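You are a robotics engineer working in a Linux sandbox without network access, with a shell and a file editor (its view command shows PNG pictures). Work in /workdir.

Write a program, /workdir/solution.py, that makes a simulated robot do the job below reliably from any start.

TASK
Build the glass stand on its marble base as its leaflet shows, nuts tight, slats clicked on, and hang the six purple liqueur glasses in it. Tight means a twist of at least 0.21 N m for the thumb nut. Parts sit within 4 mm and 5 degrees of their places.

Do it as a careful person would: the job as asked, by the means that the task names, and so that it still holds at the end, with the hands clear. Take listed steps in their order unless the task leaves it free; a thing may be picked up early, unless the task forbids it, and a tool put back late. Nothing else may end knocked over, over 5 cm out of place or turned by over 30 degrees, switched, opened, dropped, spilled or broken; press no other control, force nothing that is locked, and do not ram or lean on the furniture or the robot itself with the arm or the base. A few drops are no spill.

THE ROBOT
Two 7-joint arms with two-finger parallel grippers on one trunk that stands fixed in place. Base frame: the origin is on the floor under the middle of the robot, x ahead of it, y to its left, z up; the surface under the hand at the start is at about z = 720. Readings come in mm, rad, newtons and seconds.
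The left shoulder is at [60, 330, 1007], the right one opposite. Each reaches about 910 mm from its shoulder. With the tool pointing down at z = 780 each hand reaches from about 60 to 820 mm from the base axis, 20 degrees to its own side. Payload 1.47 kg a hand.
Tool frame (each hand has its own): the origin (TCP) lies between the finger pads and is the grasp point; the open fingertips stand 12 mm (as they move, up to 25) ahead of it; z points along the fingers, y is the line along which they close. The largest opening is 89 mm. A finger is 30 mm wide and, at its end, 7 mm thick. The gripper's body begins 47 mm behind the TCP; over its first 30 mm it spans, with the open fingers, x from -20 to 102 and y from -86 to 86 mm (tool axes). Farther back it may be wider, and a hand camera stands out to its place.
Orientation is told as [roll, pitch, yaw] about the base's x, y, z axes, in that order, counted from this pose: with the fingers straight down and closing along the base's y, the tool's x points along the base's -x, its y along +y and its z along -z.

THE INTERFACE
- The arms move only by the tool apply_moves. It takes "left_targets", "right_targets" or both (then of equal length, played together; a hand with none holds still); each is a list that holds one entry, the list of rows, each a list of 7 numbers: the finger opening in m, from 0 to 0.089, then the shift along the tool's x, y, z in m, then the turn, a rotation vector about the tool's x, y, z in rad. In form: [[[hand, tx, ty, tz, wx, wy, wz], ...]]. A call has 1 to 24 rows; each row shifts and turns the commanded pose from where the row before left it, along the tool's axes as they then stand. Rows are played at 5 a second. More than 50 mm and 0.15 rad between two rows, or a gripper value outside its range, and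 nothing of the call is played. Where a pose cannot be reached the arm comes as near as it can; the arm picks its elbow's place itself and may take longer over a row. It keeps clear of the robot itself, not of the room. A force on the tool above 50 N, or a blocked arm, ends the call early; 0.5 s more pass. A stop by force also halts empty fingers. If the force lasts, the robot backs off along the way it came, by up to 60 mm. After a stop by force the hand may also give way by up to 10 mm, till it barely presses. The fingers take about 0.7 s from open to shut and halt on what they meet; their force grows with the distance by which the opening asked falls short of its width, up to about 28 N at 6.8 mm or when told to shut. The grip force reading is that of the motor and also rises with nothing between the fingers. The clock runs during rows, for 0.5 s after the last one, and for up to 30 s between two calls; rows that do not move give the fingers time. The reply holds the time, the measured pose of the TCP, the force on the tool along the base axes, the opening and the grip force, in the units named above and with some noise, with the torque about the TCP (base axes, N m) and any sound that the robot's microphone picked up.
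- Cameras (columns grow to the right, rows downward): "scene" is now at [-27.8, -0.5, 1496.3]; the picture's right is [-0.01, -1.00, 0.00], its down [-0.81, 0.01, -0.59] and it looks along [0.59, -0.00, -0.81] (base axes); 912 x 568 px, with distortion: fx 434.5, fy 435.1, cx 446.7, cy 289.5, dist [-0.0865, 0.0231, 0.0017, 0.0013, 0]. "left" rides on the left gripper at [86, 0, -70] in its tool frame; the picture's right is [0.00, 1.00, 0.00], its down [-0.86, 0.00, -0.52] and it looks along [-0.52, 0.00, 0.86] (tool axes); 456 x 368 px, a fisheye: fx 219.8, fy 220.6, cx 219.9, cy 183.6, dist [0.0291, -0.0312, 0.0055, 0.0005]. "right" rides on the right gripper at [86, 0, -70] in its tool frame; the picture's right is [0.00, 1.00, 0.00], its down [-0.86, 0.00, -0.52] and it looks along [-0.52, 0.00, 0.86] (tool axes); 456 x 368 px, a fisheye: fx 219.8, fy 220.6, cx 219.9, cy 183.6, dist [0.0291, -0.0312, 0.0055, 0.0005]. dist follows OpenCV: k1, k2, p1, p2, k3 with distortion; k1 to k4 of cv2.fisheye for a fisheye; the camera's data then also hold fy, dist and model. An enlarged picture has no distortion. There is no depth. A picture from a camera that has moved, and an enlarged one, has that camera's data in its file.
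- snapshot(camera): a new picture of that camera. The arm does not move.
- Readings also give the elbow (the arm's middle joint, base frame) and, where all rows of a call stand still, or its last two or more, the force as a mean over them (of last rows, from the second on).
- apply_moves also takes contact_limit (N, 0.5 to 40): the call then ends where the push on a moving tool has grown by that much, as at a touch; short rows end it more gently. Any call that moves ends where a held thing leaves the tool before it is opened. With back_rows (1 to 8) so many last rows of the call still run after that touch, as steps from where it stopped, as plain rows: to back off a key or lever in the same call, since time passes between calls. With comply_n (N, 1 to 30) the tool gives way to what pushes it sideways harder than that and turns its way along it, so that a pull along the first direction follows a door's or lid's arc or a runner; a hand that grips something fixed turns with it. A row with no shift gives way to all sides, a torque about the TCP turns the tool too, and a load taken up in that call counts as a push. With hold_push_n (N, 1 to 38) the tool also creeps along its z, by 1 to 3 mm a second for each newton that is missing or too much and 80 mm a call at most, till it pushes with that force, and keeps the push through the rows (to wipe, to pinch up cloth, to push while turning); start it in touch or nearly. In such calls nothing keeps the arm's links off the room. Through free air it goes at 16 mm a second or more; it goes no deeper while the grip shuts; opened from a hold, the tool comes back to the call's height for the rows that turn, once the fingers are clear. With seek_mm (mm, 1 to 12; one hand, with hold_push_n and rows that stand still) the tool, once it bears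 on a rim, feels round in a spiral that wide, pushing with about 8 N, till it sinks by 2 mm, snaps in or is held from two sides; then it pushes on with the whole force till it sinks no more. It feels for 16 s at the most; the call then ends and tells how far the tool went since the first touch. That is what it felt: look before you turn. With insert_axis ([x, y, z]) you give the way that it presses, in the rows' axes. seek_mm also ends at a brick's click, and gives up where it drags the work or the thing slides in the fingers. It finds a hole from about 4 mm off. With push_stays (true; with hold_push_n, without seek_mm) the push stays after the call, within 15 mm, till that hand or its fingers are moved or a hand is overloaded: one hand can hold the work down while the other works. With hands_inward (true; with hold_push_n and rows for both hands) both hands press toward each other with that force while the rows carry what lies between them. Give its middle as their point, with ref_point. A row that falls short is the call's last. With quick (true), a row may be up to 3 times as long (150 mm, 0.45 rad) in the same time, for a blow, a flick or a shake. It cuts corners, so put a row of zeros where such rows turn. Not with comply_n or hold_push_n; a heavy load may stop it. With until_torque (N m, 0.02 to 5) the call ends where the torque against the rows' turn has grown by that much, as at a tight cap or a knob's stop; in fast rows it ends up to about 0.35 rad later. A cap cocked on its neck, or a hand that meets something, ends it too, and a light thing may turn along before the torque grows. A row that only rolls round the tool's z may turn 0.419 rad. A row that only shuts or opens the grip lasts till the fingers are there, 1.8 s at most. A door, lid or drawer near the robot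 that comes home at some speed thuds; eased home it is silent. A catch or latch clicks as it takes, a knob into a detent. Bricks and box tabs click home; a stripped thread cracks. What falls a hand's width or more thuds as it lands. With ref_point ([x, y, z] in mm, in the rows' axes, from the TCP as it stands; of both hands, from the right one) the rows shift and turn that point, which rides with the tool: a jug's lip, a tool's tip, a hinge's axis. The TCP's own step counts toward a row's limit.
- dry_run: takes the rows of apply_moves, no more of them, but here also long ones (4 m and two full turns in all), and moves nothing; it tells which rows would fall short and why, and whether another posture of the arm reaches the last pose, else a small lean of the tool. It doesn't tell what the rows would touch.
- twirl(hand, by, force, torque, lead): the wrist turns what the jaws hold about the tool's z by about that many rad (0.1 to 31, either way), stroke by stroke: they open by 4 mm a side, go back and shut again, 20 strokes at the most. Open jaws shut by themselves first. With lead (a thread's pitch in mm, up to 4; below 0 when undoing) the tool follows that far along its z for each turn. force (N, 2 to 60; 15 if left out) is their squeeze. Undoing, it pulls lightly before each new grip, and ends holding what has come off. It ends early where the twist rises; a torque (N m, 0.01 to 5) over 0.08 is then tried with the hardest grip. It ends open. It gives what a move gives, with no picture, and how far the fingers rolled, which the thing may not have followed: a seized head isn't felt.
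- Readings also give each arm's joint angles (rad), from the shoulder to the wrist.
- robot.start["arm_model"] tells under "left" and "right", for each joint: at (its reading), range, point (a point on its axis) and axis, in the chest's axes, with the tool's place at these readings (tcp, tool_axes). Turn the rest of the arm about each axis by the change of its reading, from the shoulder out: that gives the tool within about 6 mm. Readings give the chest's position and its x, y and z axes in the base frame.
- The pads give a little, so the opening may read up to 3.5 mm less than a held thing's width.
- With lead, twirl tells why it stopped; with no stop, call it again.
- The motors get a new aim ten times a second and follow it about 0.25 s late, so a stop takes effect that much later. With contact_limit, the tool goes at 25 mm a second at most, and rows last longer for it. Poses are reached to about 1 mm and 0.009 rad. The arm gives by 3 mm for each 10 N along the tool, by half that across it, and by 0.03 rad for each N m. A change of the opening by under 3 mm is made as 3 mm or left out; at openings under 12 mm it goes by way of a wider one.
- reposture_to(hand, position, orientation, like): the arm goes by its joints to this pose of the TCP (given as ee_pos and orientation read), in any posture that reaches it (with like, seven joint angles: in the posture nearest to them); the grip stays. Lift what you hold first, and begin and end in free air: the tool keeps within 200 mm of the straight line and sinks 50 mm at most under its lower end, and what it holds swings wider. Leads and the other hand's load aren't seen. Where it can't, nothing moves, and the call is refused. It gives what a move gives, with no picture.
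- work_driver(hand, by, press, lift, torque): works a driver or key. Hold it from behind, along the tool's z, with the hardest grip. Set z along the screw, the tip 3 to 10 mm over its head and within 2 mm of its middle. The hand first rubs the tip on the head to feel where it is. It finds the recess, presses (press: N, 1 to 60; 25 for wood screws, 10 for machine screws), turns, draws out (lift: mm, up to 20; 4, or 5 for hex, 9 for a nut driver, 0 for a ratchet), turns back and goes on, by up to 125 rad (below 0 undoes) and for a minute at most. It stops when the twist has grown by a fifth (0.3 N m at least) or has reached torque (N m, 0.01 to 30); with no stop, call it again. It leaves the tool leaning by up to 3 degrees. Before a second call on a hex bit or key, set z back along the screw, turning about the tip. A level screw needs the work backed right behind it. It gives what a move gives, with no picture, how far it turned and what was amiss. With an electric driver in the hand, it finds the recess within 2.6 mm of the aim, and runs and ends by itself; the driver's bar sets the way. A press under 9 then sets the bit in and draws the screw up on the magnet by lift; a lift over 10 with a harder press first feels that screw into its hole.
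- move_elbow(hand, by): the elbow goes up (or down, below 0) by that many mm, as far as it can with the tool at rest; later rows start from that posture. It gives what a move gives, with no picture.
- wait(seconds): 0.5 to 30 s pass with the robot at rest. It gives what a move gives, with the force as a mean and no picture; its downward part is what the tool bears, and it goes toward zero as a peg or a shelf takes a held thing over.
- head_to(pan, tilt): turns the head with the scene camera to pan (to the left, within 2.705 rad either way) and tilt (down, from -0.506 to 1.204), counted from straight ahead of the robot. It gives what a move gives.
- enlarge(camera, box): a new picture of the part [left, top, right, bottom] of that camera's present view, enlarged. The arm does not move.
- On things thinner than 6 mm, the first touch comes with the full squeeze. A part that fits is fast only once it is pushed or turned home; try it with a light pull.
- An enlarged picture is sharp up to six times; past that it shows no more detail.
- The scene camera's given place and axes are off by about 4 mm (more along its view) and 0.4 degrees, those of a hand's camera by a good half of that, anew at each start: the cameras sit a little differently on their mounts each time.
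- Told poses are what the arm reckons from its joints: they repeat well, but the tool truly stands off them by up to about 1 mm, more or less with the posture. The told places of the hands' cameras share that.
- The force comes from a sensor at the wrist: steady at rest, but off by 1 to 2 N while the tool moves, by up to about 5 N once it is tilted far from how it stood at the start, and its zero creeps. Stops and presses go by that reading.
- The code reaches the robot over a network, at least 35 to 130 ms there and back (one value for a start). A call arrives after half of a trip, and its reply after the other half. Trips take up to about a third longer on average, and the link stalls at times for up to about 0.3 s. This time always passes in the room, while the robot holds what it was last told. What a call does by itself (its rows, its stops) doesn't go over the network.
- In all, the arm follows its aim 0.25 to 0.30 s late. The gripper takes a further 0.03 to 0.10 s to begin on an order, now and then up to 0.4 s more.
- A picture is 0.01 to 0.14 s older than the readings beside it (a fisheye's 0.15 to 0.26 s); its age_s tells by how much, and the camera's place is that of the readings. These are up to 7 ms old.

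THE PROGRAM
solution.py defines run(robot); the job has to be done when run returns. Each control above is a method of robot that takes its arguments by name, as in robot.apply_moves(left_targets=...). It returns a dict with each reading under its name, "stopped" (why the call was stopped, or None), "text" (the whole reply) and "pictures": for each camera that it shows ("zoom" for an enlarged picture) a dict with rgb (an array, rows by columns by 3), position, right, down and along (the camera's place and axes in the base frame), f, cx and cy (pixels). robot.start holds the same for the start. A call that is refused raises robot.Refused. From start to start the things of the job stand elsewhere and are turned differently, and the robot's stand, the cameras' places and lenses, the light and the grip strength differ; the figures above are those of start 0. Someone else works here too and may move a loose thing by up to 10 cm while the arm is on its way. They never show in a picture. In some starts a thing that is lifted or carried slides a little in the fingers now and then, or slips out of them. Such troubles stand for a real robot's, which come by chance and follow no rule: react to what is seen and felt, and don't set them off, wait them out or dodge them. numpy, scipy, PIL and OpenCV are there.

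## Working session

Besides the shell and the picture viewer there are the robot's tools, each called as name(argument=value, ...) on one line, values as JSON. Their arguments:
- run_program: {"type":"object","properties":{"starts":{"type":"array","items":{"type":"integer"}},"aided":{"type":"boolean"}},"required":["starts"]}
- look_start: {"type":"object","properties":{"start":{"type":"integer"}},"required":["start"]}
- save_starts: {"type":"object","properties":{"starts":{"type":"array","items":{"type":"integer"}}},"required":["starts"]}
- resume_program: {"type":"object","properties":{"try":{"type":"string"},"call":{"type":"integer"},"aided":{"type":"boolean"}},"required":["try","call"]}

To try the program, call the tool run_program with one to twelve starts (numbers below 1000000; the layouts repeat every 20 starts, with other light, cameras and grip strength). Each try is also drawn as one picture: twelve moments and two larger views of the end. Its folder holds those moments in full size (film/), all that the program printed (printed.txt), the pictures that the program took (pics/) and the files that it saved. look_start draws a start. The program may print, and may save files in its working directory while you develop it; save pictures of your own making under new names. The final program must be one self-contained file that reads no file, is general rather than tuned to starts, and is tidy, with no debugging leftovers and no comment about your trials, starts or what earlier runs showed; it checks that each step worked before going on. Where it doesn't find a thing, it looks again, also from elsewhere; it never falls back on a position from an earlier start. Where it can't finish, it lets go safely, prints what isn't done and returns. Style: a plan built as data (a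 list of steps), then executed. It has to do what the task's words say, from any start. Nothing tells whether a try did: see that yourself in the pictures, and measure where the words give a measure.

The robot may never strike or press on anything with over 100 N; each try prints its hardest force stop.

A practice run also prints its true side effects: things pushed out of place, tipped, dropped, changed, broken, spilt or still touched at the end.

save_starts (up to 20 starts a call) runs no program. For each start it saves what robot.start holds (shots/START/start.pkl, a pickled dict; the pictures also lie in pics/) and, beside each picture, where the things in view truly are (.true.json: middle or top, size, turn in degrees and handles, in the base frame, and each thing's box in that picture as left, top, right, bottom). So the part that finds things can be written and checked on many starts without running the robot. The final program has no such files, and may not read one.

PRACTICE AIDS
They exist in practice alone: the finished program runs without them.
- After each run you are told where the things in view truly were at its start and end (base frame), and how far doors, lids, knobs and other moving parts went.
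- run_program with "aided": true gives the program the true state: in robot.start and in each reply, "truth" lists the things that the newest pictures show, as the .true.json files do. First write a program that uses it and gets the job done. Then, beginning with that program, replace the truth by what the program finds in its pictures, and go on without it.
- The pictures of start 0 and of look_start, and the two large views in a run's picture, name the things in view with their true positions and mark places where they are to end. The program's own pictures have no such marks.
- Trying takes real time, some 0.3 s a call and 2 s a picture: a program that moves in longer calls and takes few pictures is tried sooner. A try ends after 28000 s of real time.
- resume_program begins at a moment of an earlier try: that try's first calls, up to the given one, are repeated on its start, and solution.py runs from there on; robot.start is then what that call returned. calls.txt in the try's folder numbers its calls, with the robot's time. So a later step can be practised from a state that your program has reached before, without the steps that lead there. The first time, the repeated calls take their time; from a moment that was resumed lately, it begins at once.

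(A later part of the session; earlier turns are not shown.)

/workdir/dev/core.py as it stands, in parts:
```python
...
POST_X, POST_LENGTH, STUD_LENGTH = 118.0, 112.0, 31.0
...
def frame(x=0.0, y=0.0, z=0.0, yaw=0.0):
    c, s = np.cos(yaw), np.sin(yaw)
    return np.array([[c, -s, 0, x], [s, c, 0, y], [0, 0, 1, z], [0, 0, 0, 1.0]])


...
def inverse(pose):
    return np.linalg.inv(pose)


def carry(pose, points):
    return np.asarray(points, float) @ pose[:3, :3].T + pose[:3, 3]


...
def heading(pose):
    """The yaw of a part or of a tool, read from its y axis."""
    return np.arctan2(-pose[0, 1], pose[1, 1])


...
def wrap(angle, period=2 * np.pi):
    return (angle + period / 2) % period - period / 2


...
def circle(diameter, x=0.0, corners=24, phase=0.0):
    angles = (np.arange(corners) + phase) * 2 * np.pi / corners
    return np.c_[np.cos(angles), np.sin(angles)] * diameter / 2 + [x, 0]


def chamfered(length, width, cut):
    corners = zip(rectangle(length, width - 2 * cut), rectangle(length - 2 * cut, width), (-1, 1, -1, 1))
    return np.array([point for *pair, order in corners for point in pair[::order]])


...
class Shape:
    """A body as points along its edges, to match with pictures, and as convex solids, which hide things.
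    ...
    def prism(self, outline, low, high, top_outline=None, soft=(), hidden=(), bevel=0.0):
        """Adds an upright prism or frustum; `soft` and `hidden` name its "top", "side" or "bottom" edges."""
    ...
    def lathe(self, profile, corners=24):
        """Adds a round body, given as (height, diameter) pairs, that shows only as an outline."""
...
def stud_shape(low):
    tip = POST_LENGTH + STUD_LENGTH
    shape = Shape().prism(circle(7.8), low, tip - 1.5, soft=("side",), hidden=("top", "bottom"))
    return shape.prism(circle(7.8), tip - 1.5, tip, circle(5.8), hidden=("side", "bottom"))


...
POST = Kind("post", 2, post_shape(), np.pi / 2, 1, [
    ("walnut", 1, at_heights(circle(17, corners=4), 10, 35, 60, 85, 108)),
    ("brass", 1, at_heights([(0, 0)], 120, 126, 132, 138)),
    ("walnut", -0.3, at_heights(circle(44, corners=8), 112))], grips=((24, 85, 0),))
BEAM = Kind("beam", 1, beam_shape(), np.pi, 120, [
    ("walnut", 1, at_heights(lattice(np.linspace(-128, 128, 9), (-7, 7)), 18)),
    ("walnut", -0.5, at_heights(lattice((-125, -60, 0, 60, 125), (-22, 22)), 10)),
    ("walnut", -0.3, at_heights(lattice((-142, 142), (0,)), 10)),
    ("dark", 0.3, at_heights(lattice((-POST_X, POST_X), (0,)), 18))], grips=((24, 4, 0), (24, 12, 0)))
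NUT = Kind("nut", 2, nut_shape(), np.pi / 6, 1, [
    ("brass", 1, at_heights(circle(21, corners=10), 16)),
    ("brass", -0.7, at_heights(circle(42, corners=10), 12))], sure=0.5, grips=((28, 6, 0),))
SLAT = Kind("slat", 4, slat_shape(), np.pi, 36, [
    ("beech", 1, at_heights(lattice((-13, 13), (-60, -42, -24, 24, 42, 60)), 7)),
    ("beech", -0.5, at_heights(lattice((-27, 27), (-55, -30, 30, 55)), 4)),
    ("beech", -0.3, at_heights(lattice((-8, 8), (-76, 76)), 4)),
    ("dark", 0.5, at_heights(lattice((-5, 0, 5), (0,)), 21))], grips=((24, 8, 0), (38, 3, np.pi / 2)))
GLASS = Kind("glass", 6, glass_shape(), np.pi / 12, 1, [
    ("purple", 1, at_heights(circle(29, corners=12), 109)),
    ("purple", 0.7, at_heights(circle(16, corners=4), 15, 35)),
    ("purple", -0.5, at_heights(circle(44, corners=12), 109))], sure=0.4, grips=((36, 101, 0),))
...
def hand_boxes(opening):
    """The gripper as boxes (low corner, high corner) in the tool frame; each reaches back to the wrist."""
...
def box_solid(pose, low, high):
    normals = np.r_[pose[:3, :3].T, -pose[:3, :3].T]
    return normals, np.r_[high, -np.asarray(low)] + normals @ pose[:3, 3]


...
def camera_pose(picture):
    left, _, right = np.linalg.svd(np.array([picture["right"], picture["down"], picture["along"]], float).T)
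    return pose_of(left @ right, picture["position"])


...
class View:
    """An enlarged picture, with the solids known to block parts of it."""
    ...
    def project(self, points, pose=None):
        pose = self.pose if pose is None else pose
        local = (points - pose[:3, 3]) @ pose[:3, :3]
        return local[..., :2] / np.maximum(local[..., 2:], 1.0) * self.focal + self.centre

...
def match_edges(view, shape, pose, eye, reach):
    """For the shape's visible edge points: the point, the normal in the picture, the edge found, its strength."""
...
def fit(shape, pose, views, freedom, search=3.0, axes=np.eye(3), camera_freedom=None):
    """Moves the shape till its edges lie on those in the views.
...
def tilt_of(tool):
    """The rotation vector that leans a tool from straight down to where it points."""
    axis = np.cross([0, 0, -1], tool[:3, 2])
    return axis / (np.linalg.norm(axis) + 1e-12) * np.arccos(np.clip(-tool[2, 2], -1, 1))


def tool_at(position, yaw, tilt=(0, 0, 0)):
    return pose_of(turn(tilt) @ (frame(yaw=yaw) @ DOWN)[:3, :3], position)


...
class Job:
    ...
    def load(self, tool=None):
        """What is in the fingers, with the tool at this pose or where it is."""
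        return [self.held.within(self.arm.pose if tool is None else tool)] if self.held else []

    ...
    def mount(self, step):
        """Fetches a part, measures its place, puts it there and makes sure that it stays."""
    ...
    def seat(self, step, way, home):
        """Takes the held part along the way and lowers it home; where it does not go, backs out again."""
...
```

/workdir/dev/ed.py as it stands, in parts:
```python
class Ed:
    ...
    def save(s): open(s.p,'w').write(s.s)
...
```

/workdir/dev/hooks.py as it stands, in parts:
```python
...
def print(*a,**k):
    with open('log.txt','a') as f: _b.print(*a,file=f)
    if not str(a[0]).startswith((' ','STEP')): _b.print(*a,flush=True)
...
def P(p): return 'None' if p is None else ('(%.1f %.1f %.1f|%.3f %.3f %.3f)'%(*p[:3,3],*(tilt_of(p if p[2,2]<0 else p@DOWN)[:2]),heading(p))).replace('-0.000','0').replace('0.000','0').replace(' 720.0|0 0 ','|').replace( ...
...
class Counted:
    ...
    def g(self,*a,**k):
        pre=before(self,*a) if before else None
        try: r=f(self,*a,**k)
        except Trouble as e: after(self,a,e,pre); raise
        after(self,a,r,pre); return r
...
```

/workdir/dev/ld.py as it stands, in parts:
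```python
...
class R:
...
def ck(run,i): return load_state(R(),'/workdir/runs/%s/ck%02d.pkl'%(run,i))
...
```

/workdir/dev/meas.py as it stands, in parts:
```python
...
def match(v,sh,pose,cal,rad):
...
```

```bash
cd /workdir && cat dev/mont.py dev/ld.py && cd runs/025_start33 && python ../../dev/mont.py /workdir/view/m.png 3 d013* d014* d015* d017* d026* d040* && ls pics | head -30; ls pics | wc -l
```

```text
import sys
from PIL import Image, ImageDraw
out=sys.argv[1]; cols=int(sys.argv[2]); fs=sys.argv[3:]
scale=1
if fs[0].startswith('x'): scale=float(fs[0][1:]); fs=fs[1:]
ims=[Image.open(f).convert('RGB') for f in fs]
if scale!=1: ims=[i.resize((int(i.width*scale),int(i.height*scale)),Image.LANCZOS) for i in ims]
w=max(i.width for i in ims); h=max(i.height for i in ims)
rows=(len(ims)+cols-1)//cols
W=Image.new('RGB',(w*cols,h*rows))
for k,i in enumerate(ims):
    ImageDraw.Draw(i).text((4,4),'/'.join(fs[k].split('/')[-3::2]),fill=(255,255,0))
    W.paste(i,((k%cols)*w,(k//cols)*h))
W.save(out)
import sys,types
src=open('/workdir/dev/core.py').read()+open('/workdir/dev/hooks.py').read()
m=types.ModuleType('solution'); sys.modules['solution']=m; exec(compile(src,'sol','exec'),m.__dict__)
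globals().update({k:v for k,v in m.__dict__.items() if not k.startswith("__")}); from PIL import Image
from builtins import print
class R:
    n=0; Refused=Exception
def ck(run,i): return load_state(R(),'/workdir/runs/%s/ck%02d.pkl'%(run,i))
def barepic(b):
    im=np.dstack([b.bare*160]*3).astype(np.uint8)
    for p in b.loose: im[footprint(p.cloud)]=dict(post=(255,0,0),beam=(255,128,0),nut=(255,255,0),slat=(0,255,255),glass=(255,0,255))[p.kind.name]
    im[footprint(b.standing()[0].cloud)]=255
    return cv2.resize(im[::-1,::-1].copy(),None,fx=3,fy=3,interpolation=cv2.INTER_NEAREST)
000_left.json
000_left.png
000_right.json
000_right.png
000_scene.json
000_scene.png
003_zoom.json
003_zoom.png
006_zoom.json
006_zoom.png
010_zoom.json
010_zoom.png
013_zoom.json
013_zoom.png
017_zoom.json
017_zoom.png
018_zoom.json
018_zoom.png
019_zoom.json
019_zoom.png
023_zoom.json
023_zoom.png
028_zoom.json
028_zoom.png
037_zoom.json
037_zoom.png
041_zoom.json
041_zoom.png
047_zoom.json
047_zoom.png
256
```

View /workdir/view/m.png

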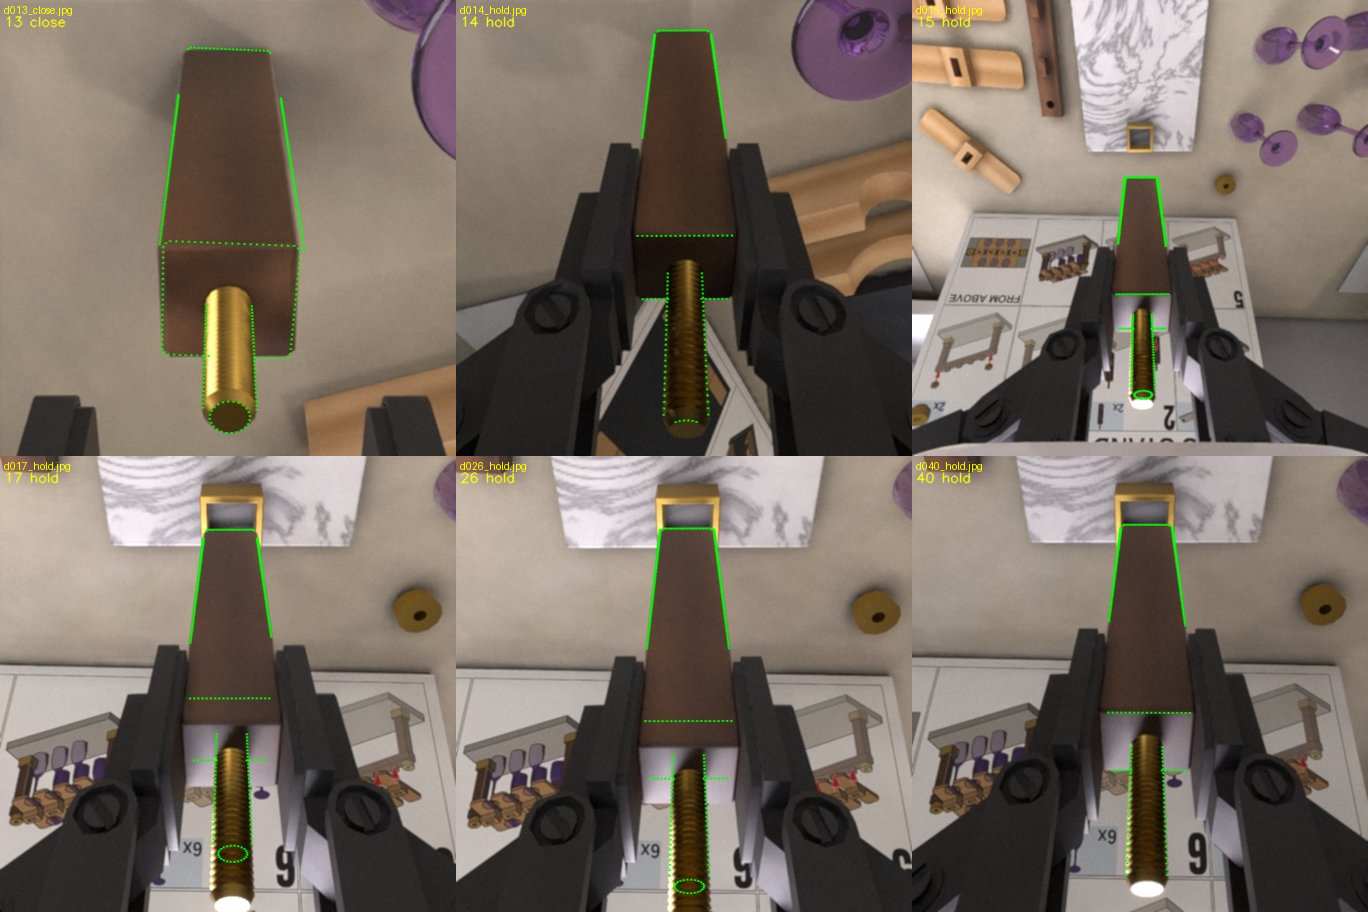

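```bash
cd /workdir && cat > dev/st.py <<'E'
import sys,re,glob,numpy as np
np.set_printoptions(precision=3,suppress=True,linewidth=170)
def nums(s): return [float(x) for x in re.findall(r'-?\d*\.?\d+',s)]
first={};later={};seat={};meas={}
for f in sorted(sum([glob.glob('/workdir/runs/%s_*/log.txt'%p) for p in sys.argv[1:]],[])):
    kind=arm=None;n=0
    for l in open(f):
        m=re.match(r'   grasp (\w+) (\w+)',l)
        if m: arm,kind=m.groups();n=0
        m=re.match(r'   hold  \((.*?)\) -> \((.*?)\) q([\d.]+) d(\d+)',l)
        if m:
            a,b=nums(m[1]),nums(m[2])
            if len(a)==6==len(b):
                d=np.r_[np.subtract(b,a)[:5],float(m[3])]
                (first if n==0 else later).setdefault(kind,[]).append(d); n+=1
                if abs(d[2])>3.6 or abs(d[4])>.04 or abs(d[0])>3.5: print(f.split('/')[-2],kind,n,l.strip())
        m=re.match(r'   seated  \((.*?)\) home \((.*?)\)',l)
        if m:
            a,b=nums(m[1]),nums(m[2]); seat.setdefault(kind,[]).append(np.subtract(a,b)[:3])
        m=re.match(r'   measure \((.*?)\) -> \((.*?)\) q([\d.]+)',l)
        if m:
            a,b=nums(m[1]),nums(m[2])
            if len(a)==6==len(b): meas.setdefault(kind,[]).append(np.r_[np.subtract(b,a)[:5],float(m[3])])
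for name,D in (('first',first),('later',later),('seat',seat),('meas',meas)):
    for k,v in D.items(): v=np.array(v); print(name,k,len(v),np.median(v,0),v.std(0), 'minq %.2f'%v[:,-1].min() if name!='seat' else '')
E
python dev/st.py 025
```

```text
025_start22 post 1 hold  (-0.2 -0.5 110.0|0.003 -.002 1.575) -> (-2.0 -0.1 114.3|-.003 .030 1.575) q0.90 d12
025_start29 post 4 hold  (-0.7 0.3 113.1|-.002 .021 1.574) -> (5.1 0.3 110.8|-.004 .085 1.572) q0.96 d30
025_start29 glass 1 hold  (-0.1 0.4 125.5|-.002 0 1.306) -> (-4.1 1.1 127.7|-.008 -.013 1.307) q0.83 d105
025_start30 post 1 hold  (-.0 -.0 109.5|0 -.002 1.572) -> (-6.2 -0.2 108.6|0.004 -.057 1.572) q0.78 d14
025_start30 post 2 hold  (-6.2 -0.2 108.6|0.004 -.057 1.572) -> (0.1 0.2 111.9|0.002 .021 1.574) q0.98 d15
025_start31 glass 2 hold  (-1.3 -1.0 128.1|0.010 .013 1.567) -> (11.2 -0.1 129.5|-.004 0.111 1.567) q0.39 d93
025_start33 post 2 hold  (-0.7 -0.4 112.8|0.004 .017 1.568) -> (-3.0 -0.4 120.8|0.005 .041 1.569) q0.93 d15
025_start33 post 3 hold  (-3.0 -0.4 120.8|0.005 .041 1.569) -> (-4.8 0.1 124.9|0.003 -.008 1.570) q0.81 d17
025_start33 post 4 hold  (-4.8 0.1 124.9|0.003 -.008 1.570) -> (2.4 -0.4 122.4|0.003 .062 1.569) q0.81 d24
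025_start33 post 6 hold  (2.4 -0.3 122.3|0.003 .060 1.569) -> (8.7 -0.2 117.8|0.004 0.121 1.572) q0.86 d34
first post 13 [-1.1   -0.1    2.5    0.     0.021  0.91 ] [1.553 0.385 1.262 0.004 0.021 0.049] minq 0.78
first beam 6 [-0.1   -0.25   0.45  -0.001 -0.002  0.875] [0.256 0.197 0.227 0.004 0.001 0.035] minq 0.84
first nut 14 [-0.5    0.2    1.05   0.     0.005  0.99 ] [0.322 0.358 0.385 0.001 0.002 0.056] minq 0.78
first slat 26 [-0.35  -0.1    0.8    0.     0.003  0.93 ] [0.251 0.31  0.265 0.001 0.007 0.028] minq 0.86
first glass 36 [-0.7    0.1    2.    -0.001  0.002  0.76 ] [1.366 0.374 0.822 0.006 0.007 0.063] minq 0.54
later post 31 [0.1   0.    0.    0.    0.001 0.95 ] [2.241 0.266 2.012 0.001 0.025 0.051] minq 0.81
later beam 12 [-0.1    0.1    0.2    0.    -0.001  0.91 ] [0.159 0.24  0.157 0.001 0.002 0.019] minq 0.87
later nut 26 [-0.2   0.    0.2   0.    0.    0.98] [0.232 0.165 0.196 0.    0.006 0.044] minq 0.78
later slat 49 [-0.1    0.     0.1    0.     0.001  0.93 ] [0.227 0.199 0.201 0.001 0.001 0.03 ] minq 0.86
later glass 72 [ 0.     0.     0.     0.    -0.     0.825] [1.808 0.286 0.511 0.002 0.013 0.116] minq 0.39
seat post 12 [ 1.8  -0.35 -2.55] [0.831 0.414 0.709] 
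seat beam 6 [ 0.9   0.3  -0.95] [0.137 0.528 0.289] 
seat nut 12 [0.4  0.   6.05] [0.266 0.431 0.304] 
seat slat 24 [ 0.7  1.3 -1.1] [0.393 0.753 0.238] 
seat glass 36 [ 0.1 -0.3  5. ] [0.295 0.476 0.808] 
meas post 12 [ 1.15   0.05  -0.9    0.003 -0.003  0.73 ] [0.483 0.421 0.228 0.003 0.003 0.061] minq 0.57
meas beam 6 [ 0.4   -0.2   -0.55   0.003  0.001  0.92 ] [0.374 0.468 0.287 0.002 0.003 0.021] minq 0.87
meas nut 12 [ 1.15   1.05  -1.6    0.004 -0.001  0.985] [0.655 0.72  0.182 0.002 0.002 0.007] minq 0.98
meas slat 24 [ 0.6    0.    -1.     0.001  0.006  0.97 ] [0.218 0.284 0.178 0.003 0.004 0.022] minq 0.92
meas glass 72 [ 0.1   -1.3   -0.1   -0.005 -0.005  0.86 ] [0.864 0.878 0.401 0.004 0.007 0.097] minq 0.32
```

```bash
cd /workdir && cat runs/025_start33/pics/037_zoom.json; echo; sed -n 30,45p runs/025_start33/calls.txt; grep "   cal" runs/025*/log.txt | cut -c1-140
```

```text
{"position": [299.3, 96.0, 1000.8], "right": [-0.0343, 0.9994, 0.003], "down": [0.8544, 0.0277, 0.5189], "along": [0.5185, 0.0204, -0.8548], "f": 357.0, "cx": 223.8, "cy": 235.9, "age_s": 0.191}
30 54.4 s apply_moves
31 54.5 s enlarge
32 58.7 s apply_moves
33 60.4 s apply_moves
34 60.6 s enlarge
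35 67.0 s apply_moves
36 68.1 s apply_moves
37 69.9 s apply_moves
38 70.8 s apply_moves
39 70.9 s enlarge
40 72.8 s apply_moves
41 76.3 s apply_moves
42 77.5 s apply_moves
43 78.6 s apply_moves
44 79.7 s apply_moves
45 80.8 s apply_moves
runs/025_start22/log.txt:   cal q0.93 d[1, 2] [0.41 0.28 1.6 ] [ 0.    0.   -1.32]
runs/025_start22/log.txt:   cal q0.94 d[3, 4] [-0.62  1.2  -5.  ] [0.   0.   0.91]
runs/025_start28/log.txt:   cal q0.96 d[1, 2] [ 0.91 -0.02  0.82] [ 0.    0.   -0.15]
runs/025_start28/log.txt:   cal q0.99 d[3, 4] [-2.01 -0.41  1.25] [0.   0.   0.42]
runs/025_start29/log.txt:   cal q0.93 d[1, 2] [ 0.2  -3.13 -4.68] [ 0.    0.   -2.41]
runs/025_start29/log.txt:   cal q0.96 d[3, 4] [-0.69 -2.95  3.21] [ 0.   0.  -1.6]
runs/025_start30/log.txt:   cal q0.95 d[1, 2] [-1.02 -0.02 -2.81] [ 0.    0.   -0.21]
runs/025_start30/log.txt:   cal q0.97 d[3, 4] [ 2.04 -3.03 -2.22] [ 0.  0. -3.]
runs/025_start31/log.txt:   cal q0.94 d[1, 2] [-1.17  1.8   0.26] [0.   0.   0.62]
runs/025_start31/log.txt:   cal q0.99 d[3, 4] [ 1.84 -0.27 -0.04] [ 0.    0.   -0.47]
runs/025_start33/log.txt:   cal q0.99 d[1, 2] [ 0.1  -0.75  3.97] [0.   0.   0.12]
runs/025_start33/log.txt:   cal q1.00 d[3, 4] [-1.03 -0.36 -3.91] [0.   0.   0.76]
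```

```bash
cd /workdir && cat > dev/vw.py <<'E'
from ld import *
import json,glob,re,functools
@functools.cache
def thumbs(run):
    fs=sorted(glob.glob('/workdir/runs/%s/pics/*_zoom.png'%run))
    return fs,np.array([np.asarray(Image.open(f).convert('RGB').resize((24,24),Image.BOX),float) for f in fs])
@functools.cache
def jobof(run): return ck(run,2)
def picfile(run,d):
    f=glob.glob('/workdir/runs/%s/d%03d_*'%(run,d))[0]; t=np.asarray(Image.open(f).resize((24,24),Image.BOX),float)
    fs,ts=thumbs(run); return fs[np.abs(ts-t)[...,[0,2]].mean((1,2,3)).argmin()]
def viewf(run,f,arm,width=None):
    pic=json.load(open(f[:-3]+'json')); pic['rgb']=np.asarray(Image.open(f).convert('RGB'))
    a=jobof(run).arms[arm=='right']; tool=camera_pose(pic)@inverse(a.mount)
    hand=[] if width is None else [box_solid(tool,l-1.5,h+1.5) for l,h in hand_boxes(width) if h[0]<80]
    return View(pic,a.camera,hand),tool
def view(run,d,arm,width=None): return viewf(run,picfile(run,d),arm,width)
def nums(s): return [float(x) for x in re.findall(r'-?\d*\.?\d+',s)]
def holdpose(s):
    a=nums(s); return tool_at(a[:3],0,(a[3],a[4],0)) @ frame(yaw=0) if False else a
def holds(prefix,kindname=None):
    """(run,arm,kind,n,d,before,after,q)"""
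    for f in sorted(glob.glob('/workdir/runs/%s_*/log.txt'%prefix)):
        run=f.split('/')[-2]
        for l in open(f):
            m=re.match(r'   grasp (\w+) (\w+)',l)
            if m: arm,kind=m.groups();n=0
            m=re.match(r'   hold  \((.*?)\) -> \((.*?)\) q([\d.]+) d(\d+)',l)
            if m:
                if kindname in (None,kind): yield run,arm,kind,n,int(m[4]),nums(m[1]),nums(m[2]),float(m[3])
                n+=1
def aspose(a):
    # inverse of hooks.P for a held part (z axis down in the tool frame)
    best=None
    p=tool_at(a[:3],a[5],(a[3],a[4],0))
    for _ in range(3): p=p@frame(yaw=-wrap(a[5]-heading(p)))
    return p
def overlay(v,shape,pose,name,scale=2):
    im=cv2.resize(v.rgb,None,fx=scale,fy=scale,interpolation=cv2.INTER_CUBIC)
    pts=match_edges(v,shape,pose,v.pose,3)[0]
    for u in v.project(carry(pose,pts))[::2]: cv2.circle(im,tuple(np.round(((u+.5)*scale-.5)*16).astype(int)),10,(0,255,0),-1,cv2.LINE_AA,4)
    Image.fromarray(im).save('/workdir/view/'+name); return '/workdir/view/'+name
E
cat > dev/t10.py <<'E'
from vw import *
H=[h for h in holds('025','post') if h[3]==0]
V=[]
for run,arm,kind,n,d,a,b,q in H:
    v,tool=view(run,d,arm,24); V.append((v,tool,aspose(a)))
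print(P(V[0][2]),H[0][5])
def mk(w,c,bev): return stud_shape(POST_LENGTH).prism(chamfered(w,w,c),0,POST_LENGTH,soft=("side",),bevel=bev)
for w,c,bev in [(24,1.2,1.2),(24,2,1.2),(24,2,2),(23.5,1.2,1.2),(23.5,1.2,.6),(23.2,1,1),(23,.6,.6)]:
    s=mk(w,c,bev); R=[]
    for v,tool,h in V:
        r=fit(s,tool@h,[v],(2,.6,3,.006,.03,.006),2,tool[:3,:3]); g=inverse(tool)@r.pose
        R.append(np.r_[g[:3,3]-h[:3,3],(tilt_of(g)-tilt_of(h))[:2],r.quality])
    print(w,c,bev,np.round(np.median(R,0),3).tolist(),np.round(np.std(R,0),3).tolist())
fs=[overlay(v,POST.shape,tool@h,'o%d.png'%i,1.5) for i,(v,tool,h) in enumerate(V[:12:3])]
import subprocess; subprocess.run(['python','mont.py','/workdir/view/m.png','2']+fs)
E
cd dev && python t10.py
```

```text
(-0.2 -0.5 110.0|0.003 -.002 1.575) [-0.2, -0.5, 110.0, 0.003, -0.002, 1.575]
24 1.2 1.2 [-0.404, 0.135, 1.708, -0.001, 0.015, 0.889] [0.806, 0.412, 0.473, 0.003, 0.005, 0.089]
24 2 1.2 [-0.23, 0.148, 1.426, -0.001, 0.014, 0.923] [0.756, 0.44, 0.501, 0.003, 0.006, 0.071]
24 2 2 [-1.902, 0.144, -0.043, -0.001, -0.012, 0.966] [0.749, 0.446, 0.03, 0.004, 0.006, 0.045]
23.5 1.2 1.2 [0.295, 0.143, 0.791, -0.001, 0.011, 0.965] [0.702, 0.426, 0.363, 0.003, 0.006, 0.057]
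23.5 1.2 0.6 [0.026, 0.128, 0.759, -0.001, 0.006, 0.918] [0.78, 0.432, 0.718, 0.003, 0.008, 0.055]
23.2 1 1 [0.582, 0.074, 0.414, -0.001, 0.008, 0.966] [0.706, 0.426, 0.55, 0.003, 0.007, 0.033]
23 0.6 0.6 [0.607, 0.081, -0.132, -0.001, 0.004, 0.922] [0.714, 0.429, 0.724, 0.004, 0.007, 0.034]
```

View /workdir/view/m.png

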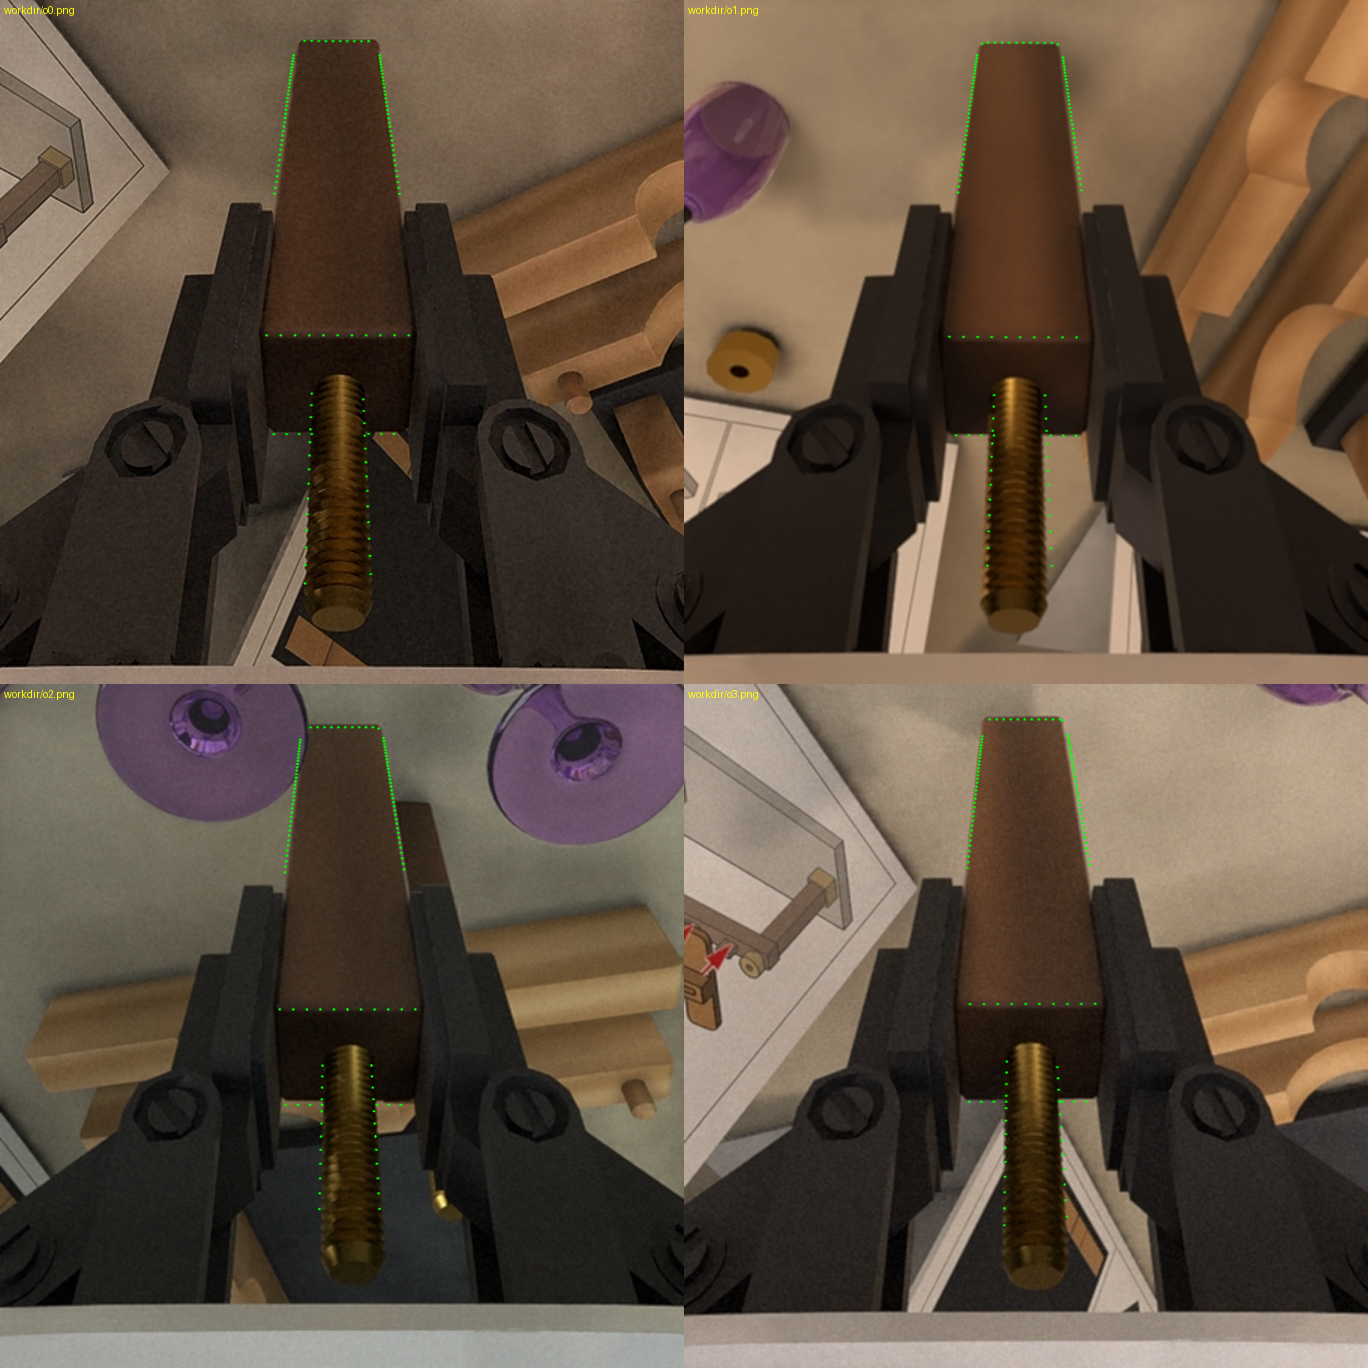

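```bash
cd /workdir && cat > dev/t11.py <<'E'
from vw import *
import subprocess
def fixcam(run):
    for a in jobof(run).arms:
        if not hasattr(a,'fixed'):
            a.fixed=1; a.camera.correction=inverse(a.mount)@frame(z=-0.8)@a.mount@a.camera.correction
def load(kind,w,first=True):
    V=[]
    for run,arm,k,n,d,a,b,q in holds('025',kind):
        fixcam(run)
        if n==0: h=aspose(a)
        if first and n: continue
        v,tool=view(run,d,arm,w); v.blockers[0]=box_solid(tool,(-32,-54,-250),(32,54,-49)); V.append((v,tool,h,run,d))
    return V
def stats(s,V,fr=(2,.6,3,.006,.03,.006),show=False):
    R=[]
    for v,tool,h,run,d in V:
        r=fit(s,tool@h,[v],fr,2,tool[:3,:3]); g=inverse(tool)@r.pose
        R.append(np.r_[g[:3,3]-h[:3,3],(tilt_of(g)-tilt_of(h))[:2],r.quality])
        if show: print(run,d,R[-1].round(3).tolist())
    return np.round(np.median(R,0),3).tolist(),np.round(np.std(R,0),3).tolist()
if __name__=='__main__':
    V=load('post',24)
    def mk(w,c,bev): return stud_shape(POST_LENGTH).prism(chamfered(w,w,c),0,POST_LENGTH,soft=("side",),bevel=bev)
    for w,c,bev in [(24,1.2,1.2),(23.8,1.5,1.2),(23.8,2,1.2),(23.5,1.2,1.2),(23.5,1.2,.8),(23.2,1,1)]: print(w,c,bev,*stats(mk(w,c,bev),V))
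    for k,w in ((SLAT,24),(BEAM,24),(NUT,28)): print(k.name,*stats(k.shape,load(k.name,w)))
    V=load('glass',36); print('glass',*stats(GLASS.shape,V))
    fs=[overlay(v,GLASS.shape,tool@h,'o%d.png'%i,1.5) for i,(v,tool,h,_,_) in enumerate(V[:36:9])]
    subprocess.run(['python','mont.py','/workdir/view/m.png','2']+fs)
E
cd dev && python t11.py
```

```text
24 1.2 1.2 [-0.304, 0.132, 0.562, -0.001, 0.014, 0.852] [0.767, 0.395, 0.375, 0.003, 0.004, 0.072]
23.8 1.5 1.2 [-0.123, 0.145, 0.403, -0.002, 0.013, 0.92] [0.736, 0.433, 0.328, 0.003, 0.004, 0.064]
23.8 2 1.2 [-0.017, 0.141, 0.299, -0.001, 0.012, 0.936] [0.684, 0.417, 0.27, 0.003, 0.006, 0.047]
23.5 1.2 1.2 [0.145, 0.036, 0.165, -0.001, 0.012, 0.953] [0.689, 0.419, 0.271, 0.003, 0.006, 0.038]
23.5 1.2 0.8 [-0.076, 0.055, 0.135, -0.001, 0.01, 0.93] [0.69, 0.422, 0.28, 0.003, 0.006, 0.041]
23.2 1 1 [0.319, 0.065, -0.11, -0.001, 0.009, 0.953] [0.688, 0.422, 0.28, 0.004, 0.006, 0.033]
slat [-0.451, 0.053, 0.14, -0.0, 0.009, 0.932] [0.299, 0.292, 0.257, 0.001, 0.004, 0.029]
beam [-0.478, -0.371, 0.087, -0.001, -0.001, 0.893] [0.193, 0.238, 0.209, 0.0, 0.002, 0.026]
nut [-0.823, 0.278, 0.589, -0.0, 0.006, 0.992] [0.409, 0.37, 0.24, 0.001, 0.004, 0.06]
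glass [-0.15, 0.076, 0.625, -0.001, 0.01, 0.734] [0.744, 0.293, 0.389, 0.003, 0.005, 0.069]
```

View /workdir/view/m.png

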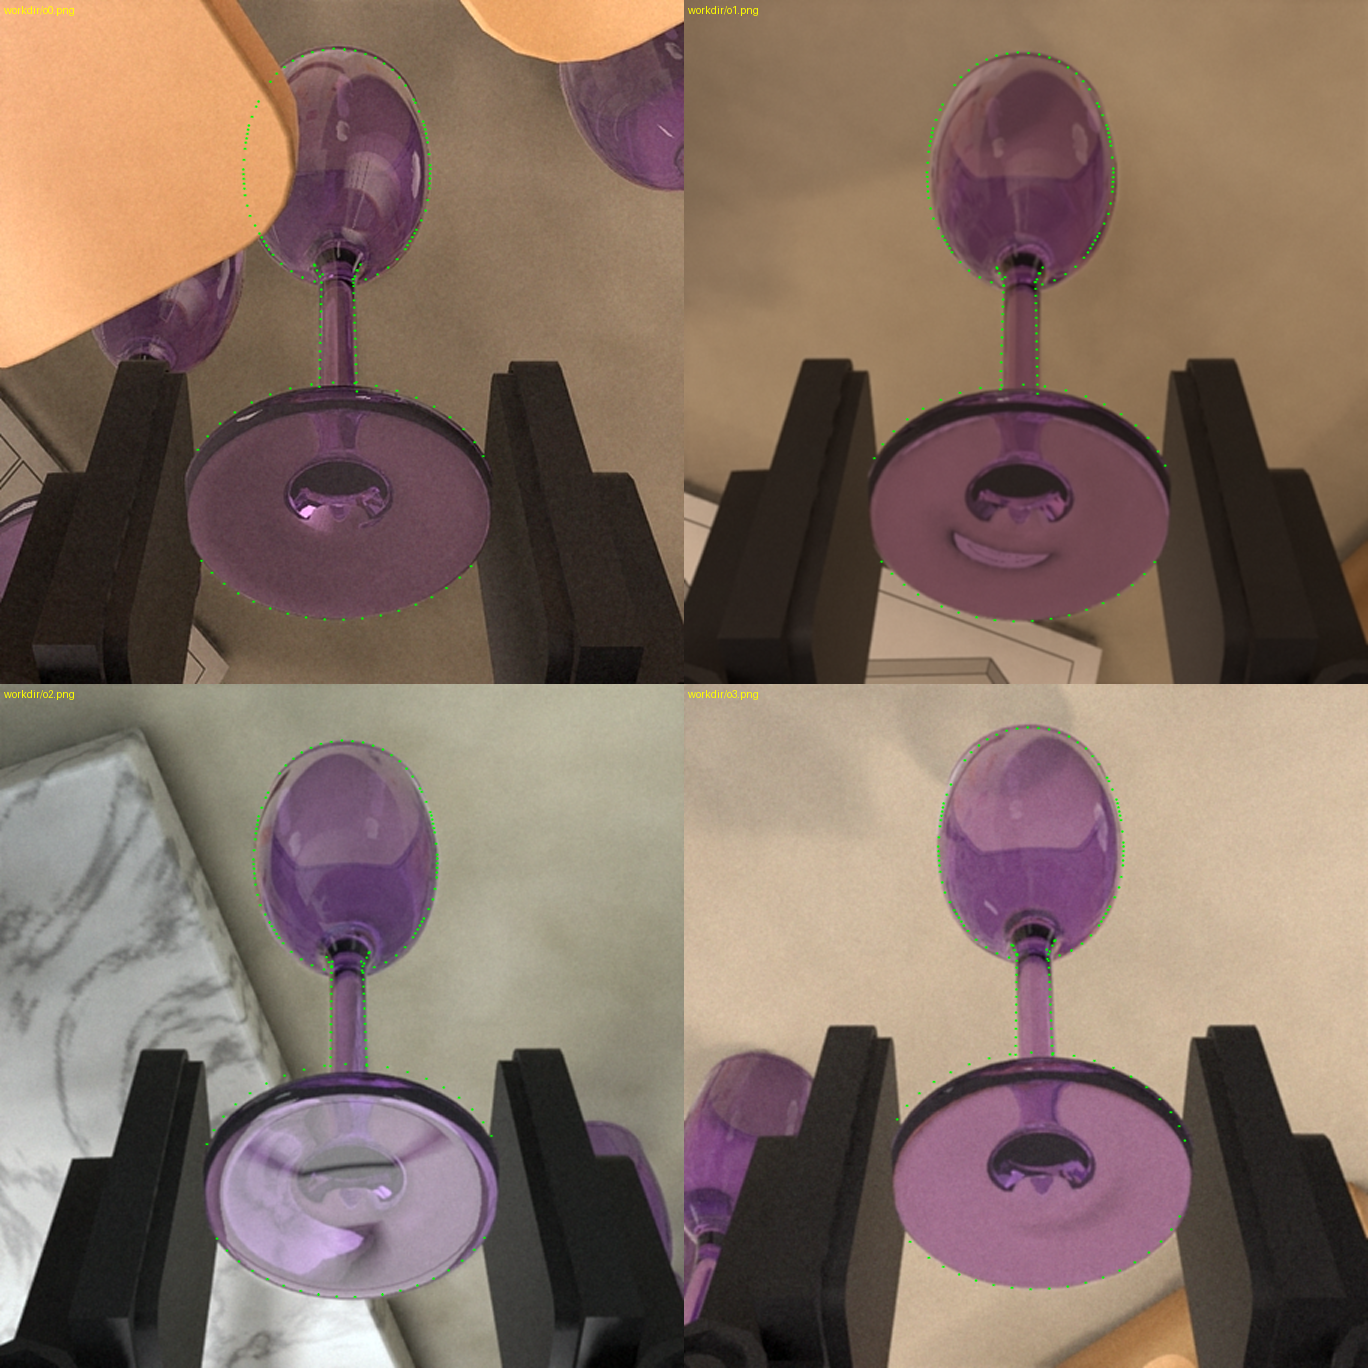

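```bash
cd /workdir && cat > dev/t12.py <<'E'
from t11 import *
import sys
def score(s,V,G):
    Q=[]
    for i,(v,tool,h,run,d) in enumerate(V):
        r=fit(s,G[i],[v],(1,.6,0.15,.006,0,.006),1,tool[:3,:3]); Q.append(r.quality)
    return np.mean(Q)
def tune(mk,p,steps,V,rounds=3):
    p=np.array(p,float); steps=np.array(steps,float)
    G=[fit(mk(*p),tool@h,[v],(1,.6,0,.006,0,.006),2,tool[:3,:3]).pose for v,tool,h,_,_ in V]
    def sc(p):
        s=mk(*p); return np.mean([fit(s,g,[v],(1,.6,0,.006,0,.006),.7,tool[:3,:3]).quality for g,(v,tool,*_) in zip(G,V)])
    best=sc(p); print(p,best)
    for r in range(rounds):
        for i in range(len(p)):
            for sg in (1,-1):
                moved=False
                while 1:
                    q=p.copy(); q[i]+=sg*steps[i]; s=sc(q)
                    if s<best+1e-3: break
                    p,best,moved=q,s,True
                if moved: break
        print(p,round(best,3),flush=True); steps*=.6
    print(*stats(mk(*p),V))
if sys.argv[1]=='post':
    def mk(L,T,w,c,bev,ds,dt):
        s=Shape().prism(circle(ds),L,T-1.5,soft=("side",),hidden=("top","bottom")).prism(circle(ds),T-1.5,T,circle(dt),hidden=("side","bottom"))
        return s.prism(chamfered(w,w,c),0,L,soft=("side",),bevel=bev)
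    tune(mk,(112,143,23.5,1.2,1.2,7.8,5.8),(.4,.5,.2,.4,.3,.2,.4),load('post',24,False)[:30])
else:
    def mk(H,df,t,dl,d0,d1,d2,d3,d4,d5,ds):
        s=Shape().lathe([(H-t,dl),(H,df)],corners=48)
        return s.lathe([(0,d0),(10,d1),(20,d2),(30,d3),(40,d4),(47,d5),(53,8),(59,ds),(100,ds)])
    tune(mk,(110,35.6,1.7,35.6,33,35.5,35.5,33.5,27,18,5),(.4,.3,.4,.5,.7,.5,.5,.7,1,1,.3),load('glass',36)[1:36:2])
E
cd dev && (OMP_NUM_THREADS=1 python t12.py post > /tmp/p.txt & OMP_NUM_THREADS=1 python t12.py glass > /tmp/g.txt; wait); cat /tmp/p.txt /tmp/g.txt
```

```text
[112.  143.   23.5   1.2   1.2   7.8   5.8] 0.8203394341764394
[112.4 143.5  23.5   0.8   1.5   7.8   6.2] 0.914
[112.4  143.2   23.62   0.8    1.5    7.8    5.96] 0.931
[112.4  143.2   23.62   0.8    1.5    7.8    5.96] 0.931
[-1.068, 0.141, -0.077, -0.002, -0.005, 0.956] [1.17, 0.374, 0.46, 0.003, 0.009, 0.037]
[110.   35.6   1.7  35.6  33.   35.5  35.5  33.5  27.   18.    5. ] 0.660171887267357
[109.6  35.    1.7  35.6  34.4  35.   35.5  33.5  27.   18.    5. ] 0.793
[109.6   35.     1.7   35.6   34.82  35.    35.5   33.5   27.    18.6    5.18] 0.802
[109.6   35.     1.7   35.6   34.82  34.82  35.5   33.5   27.36  18.96   5.18] 0.806
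[-0.777, 0.037, 0.009, -0.0, 0.002, 0.867] [0.629, 0.402, 0.398, 0.003, 0.004, 0.076]
```

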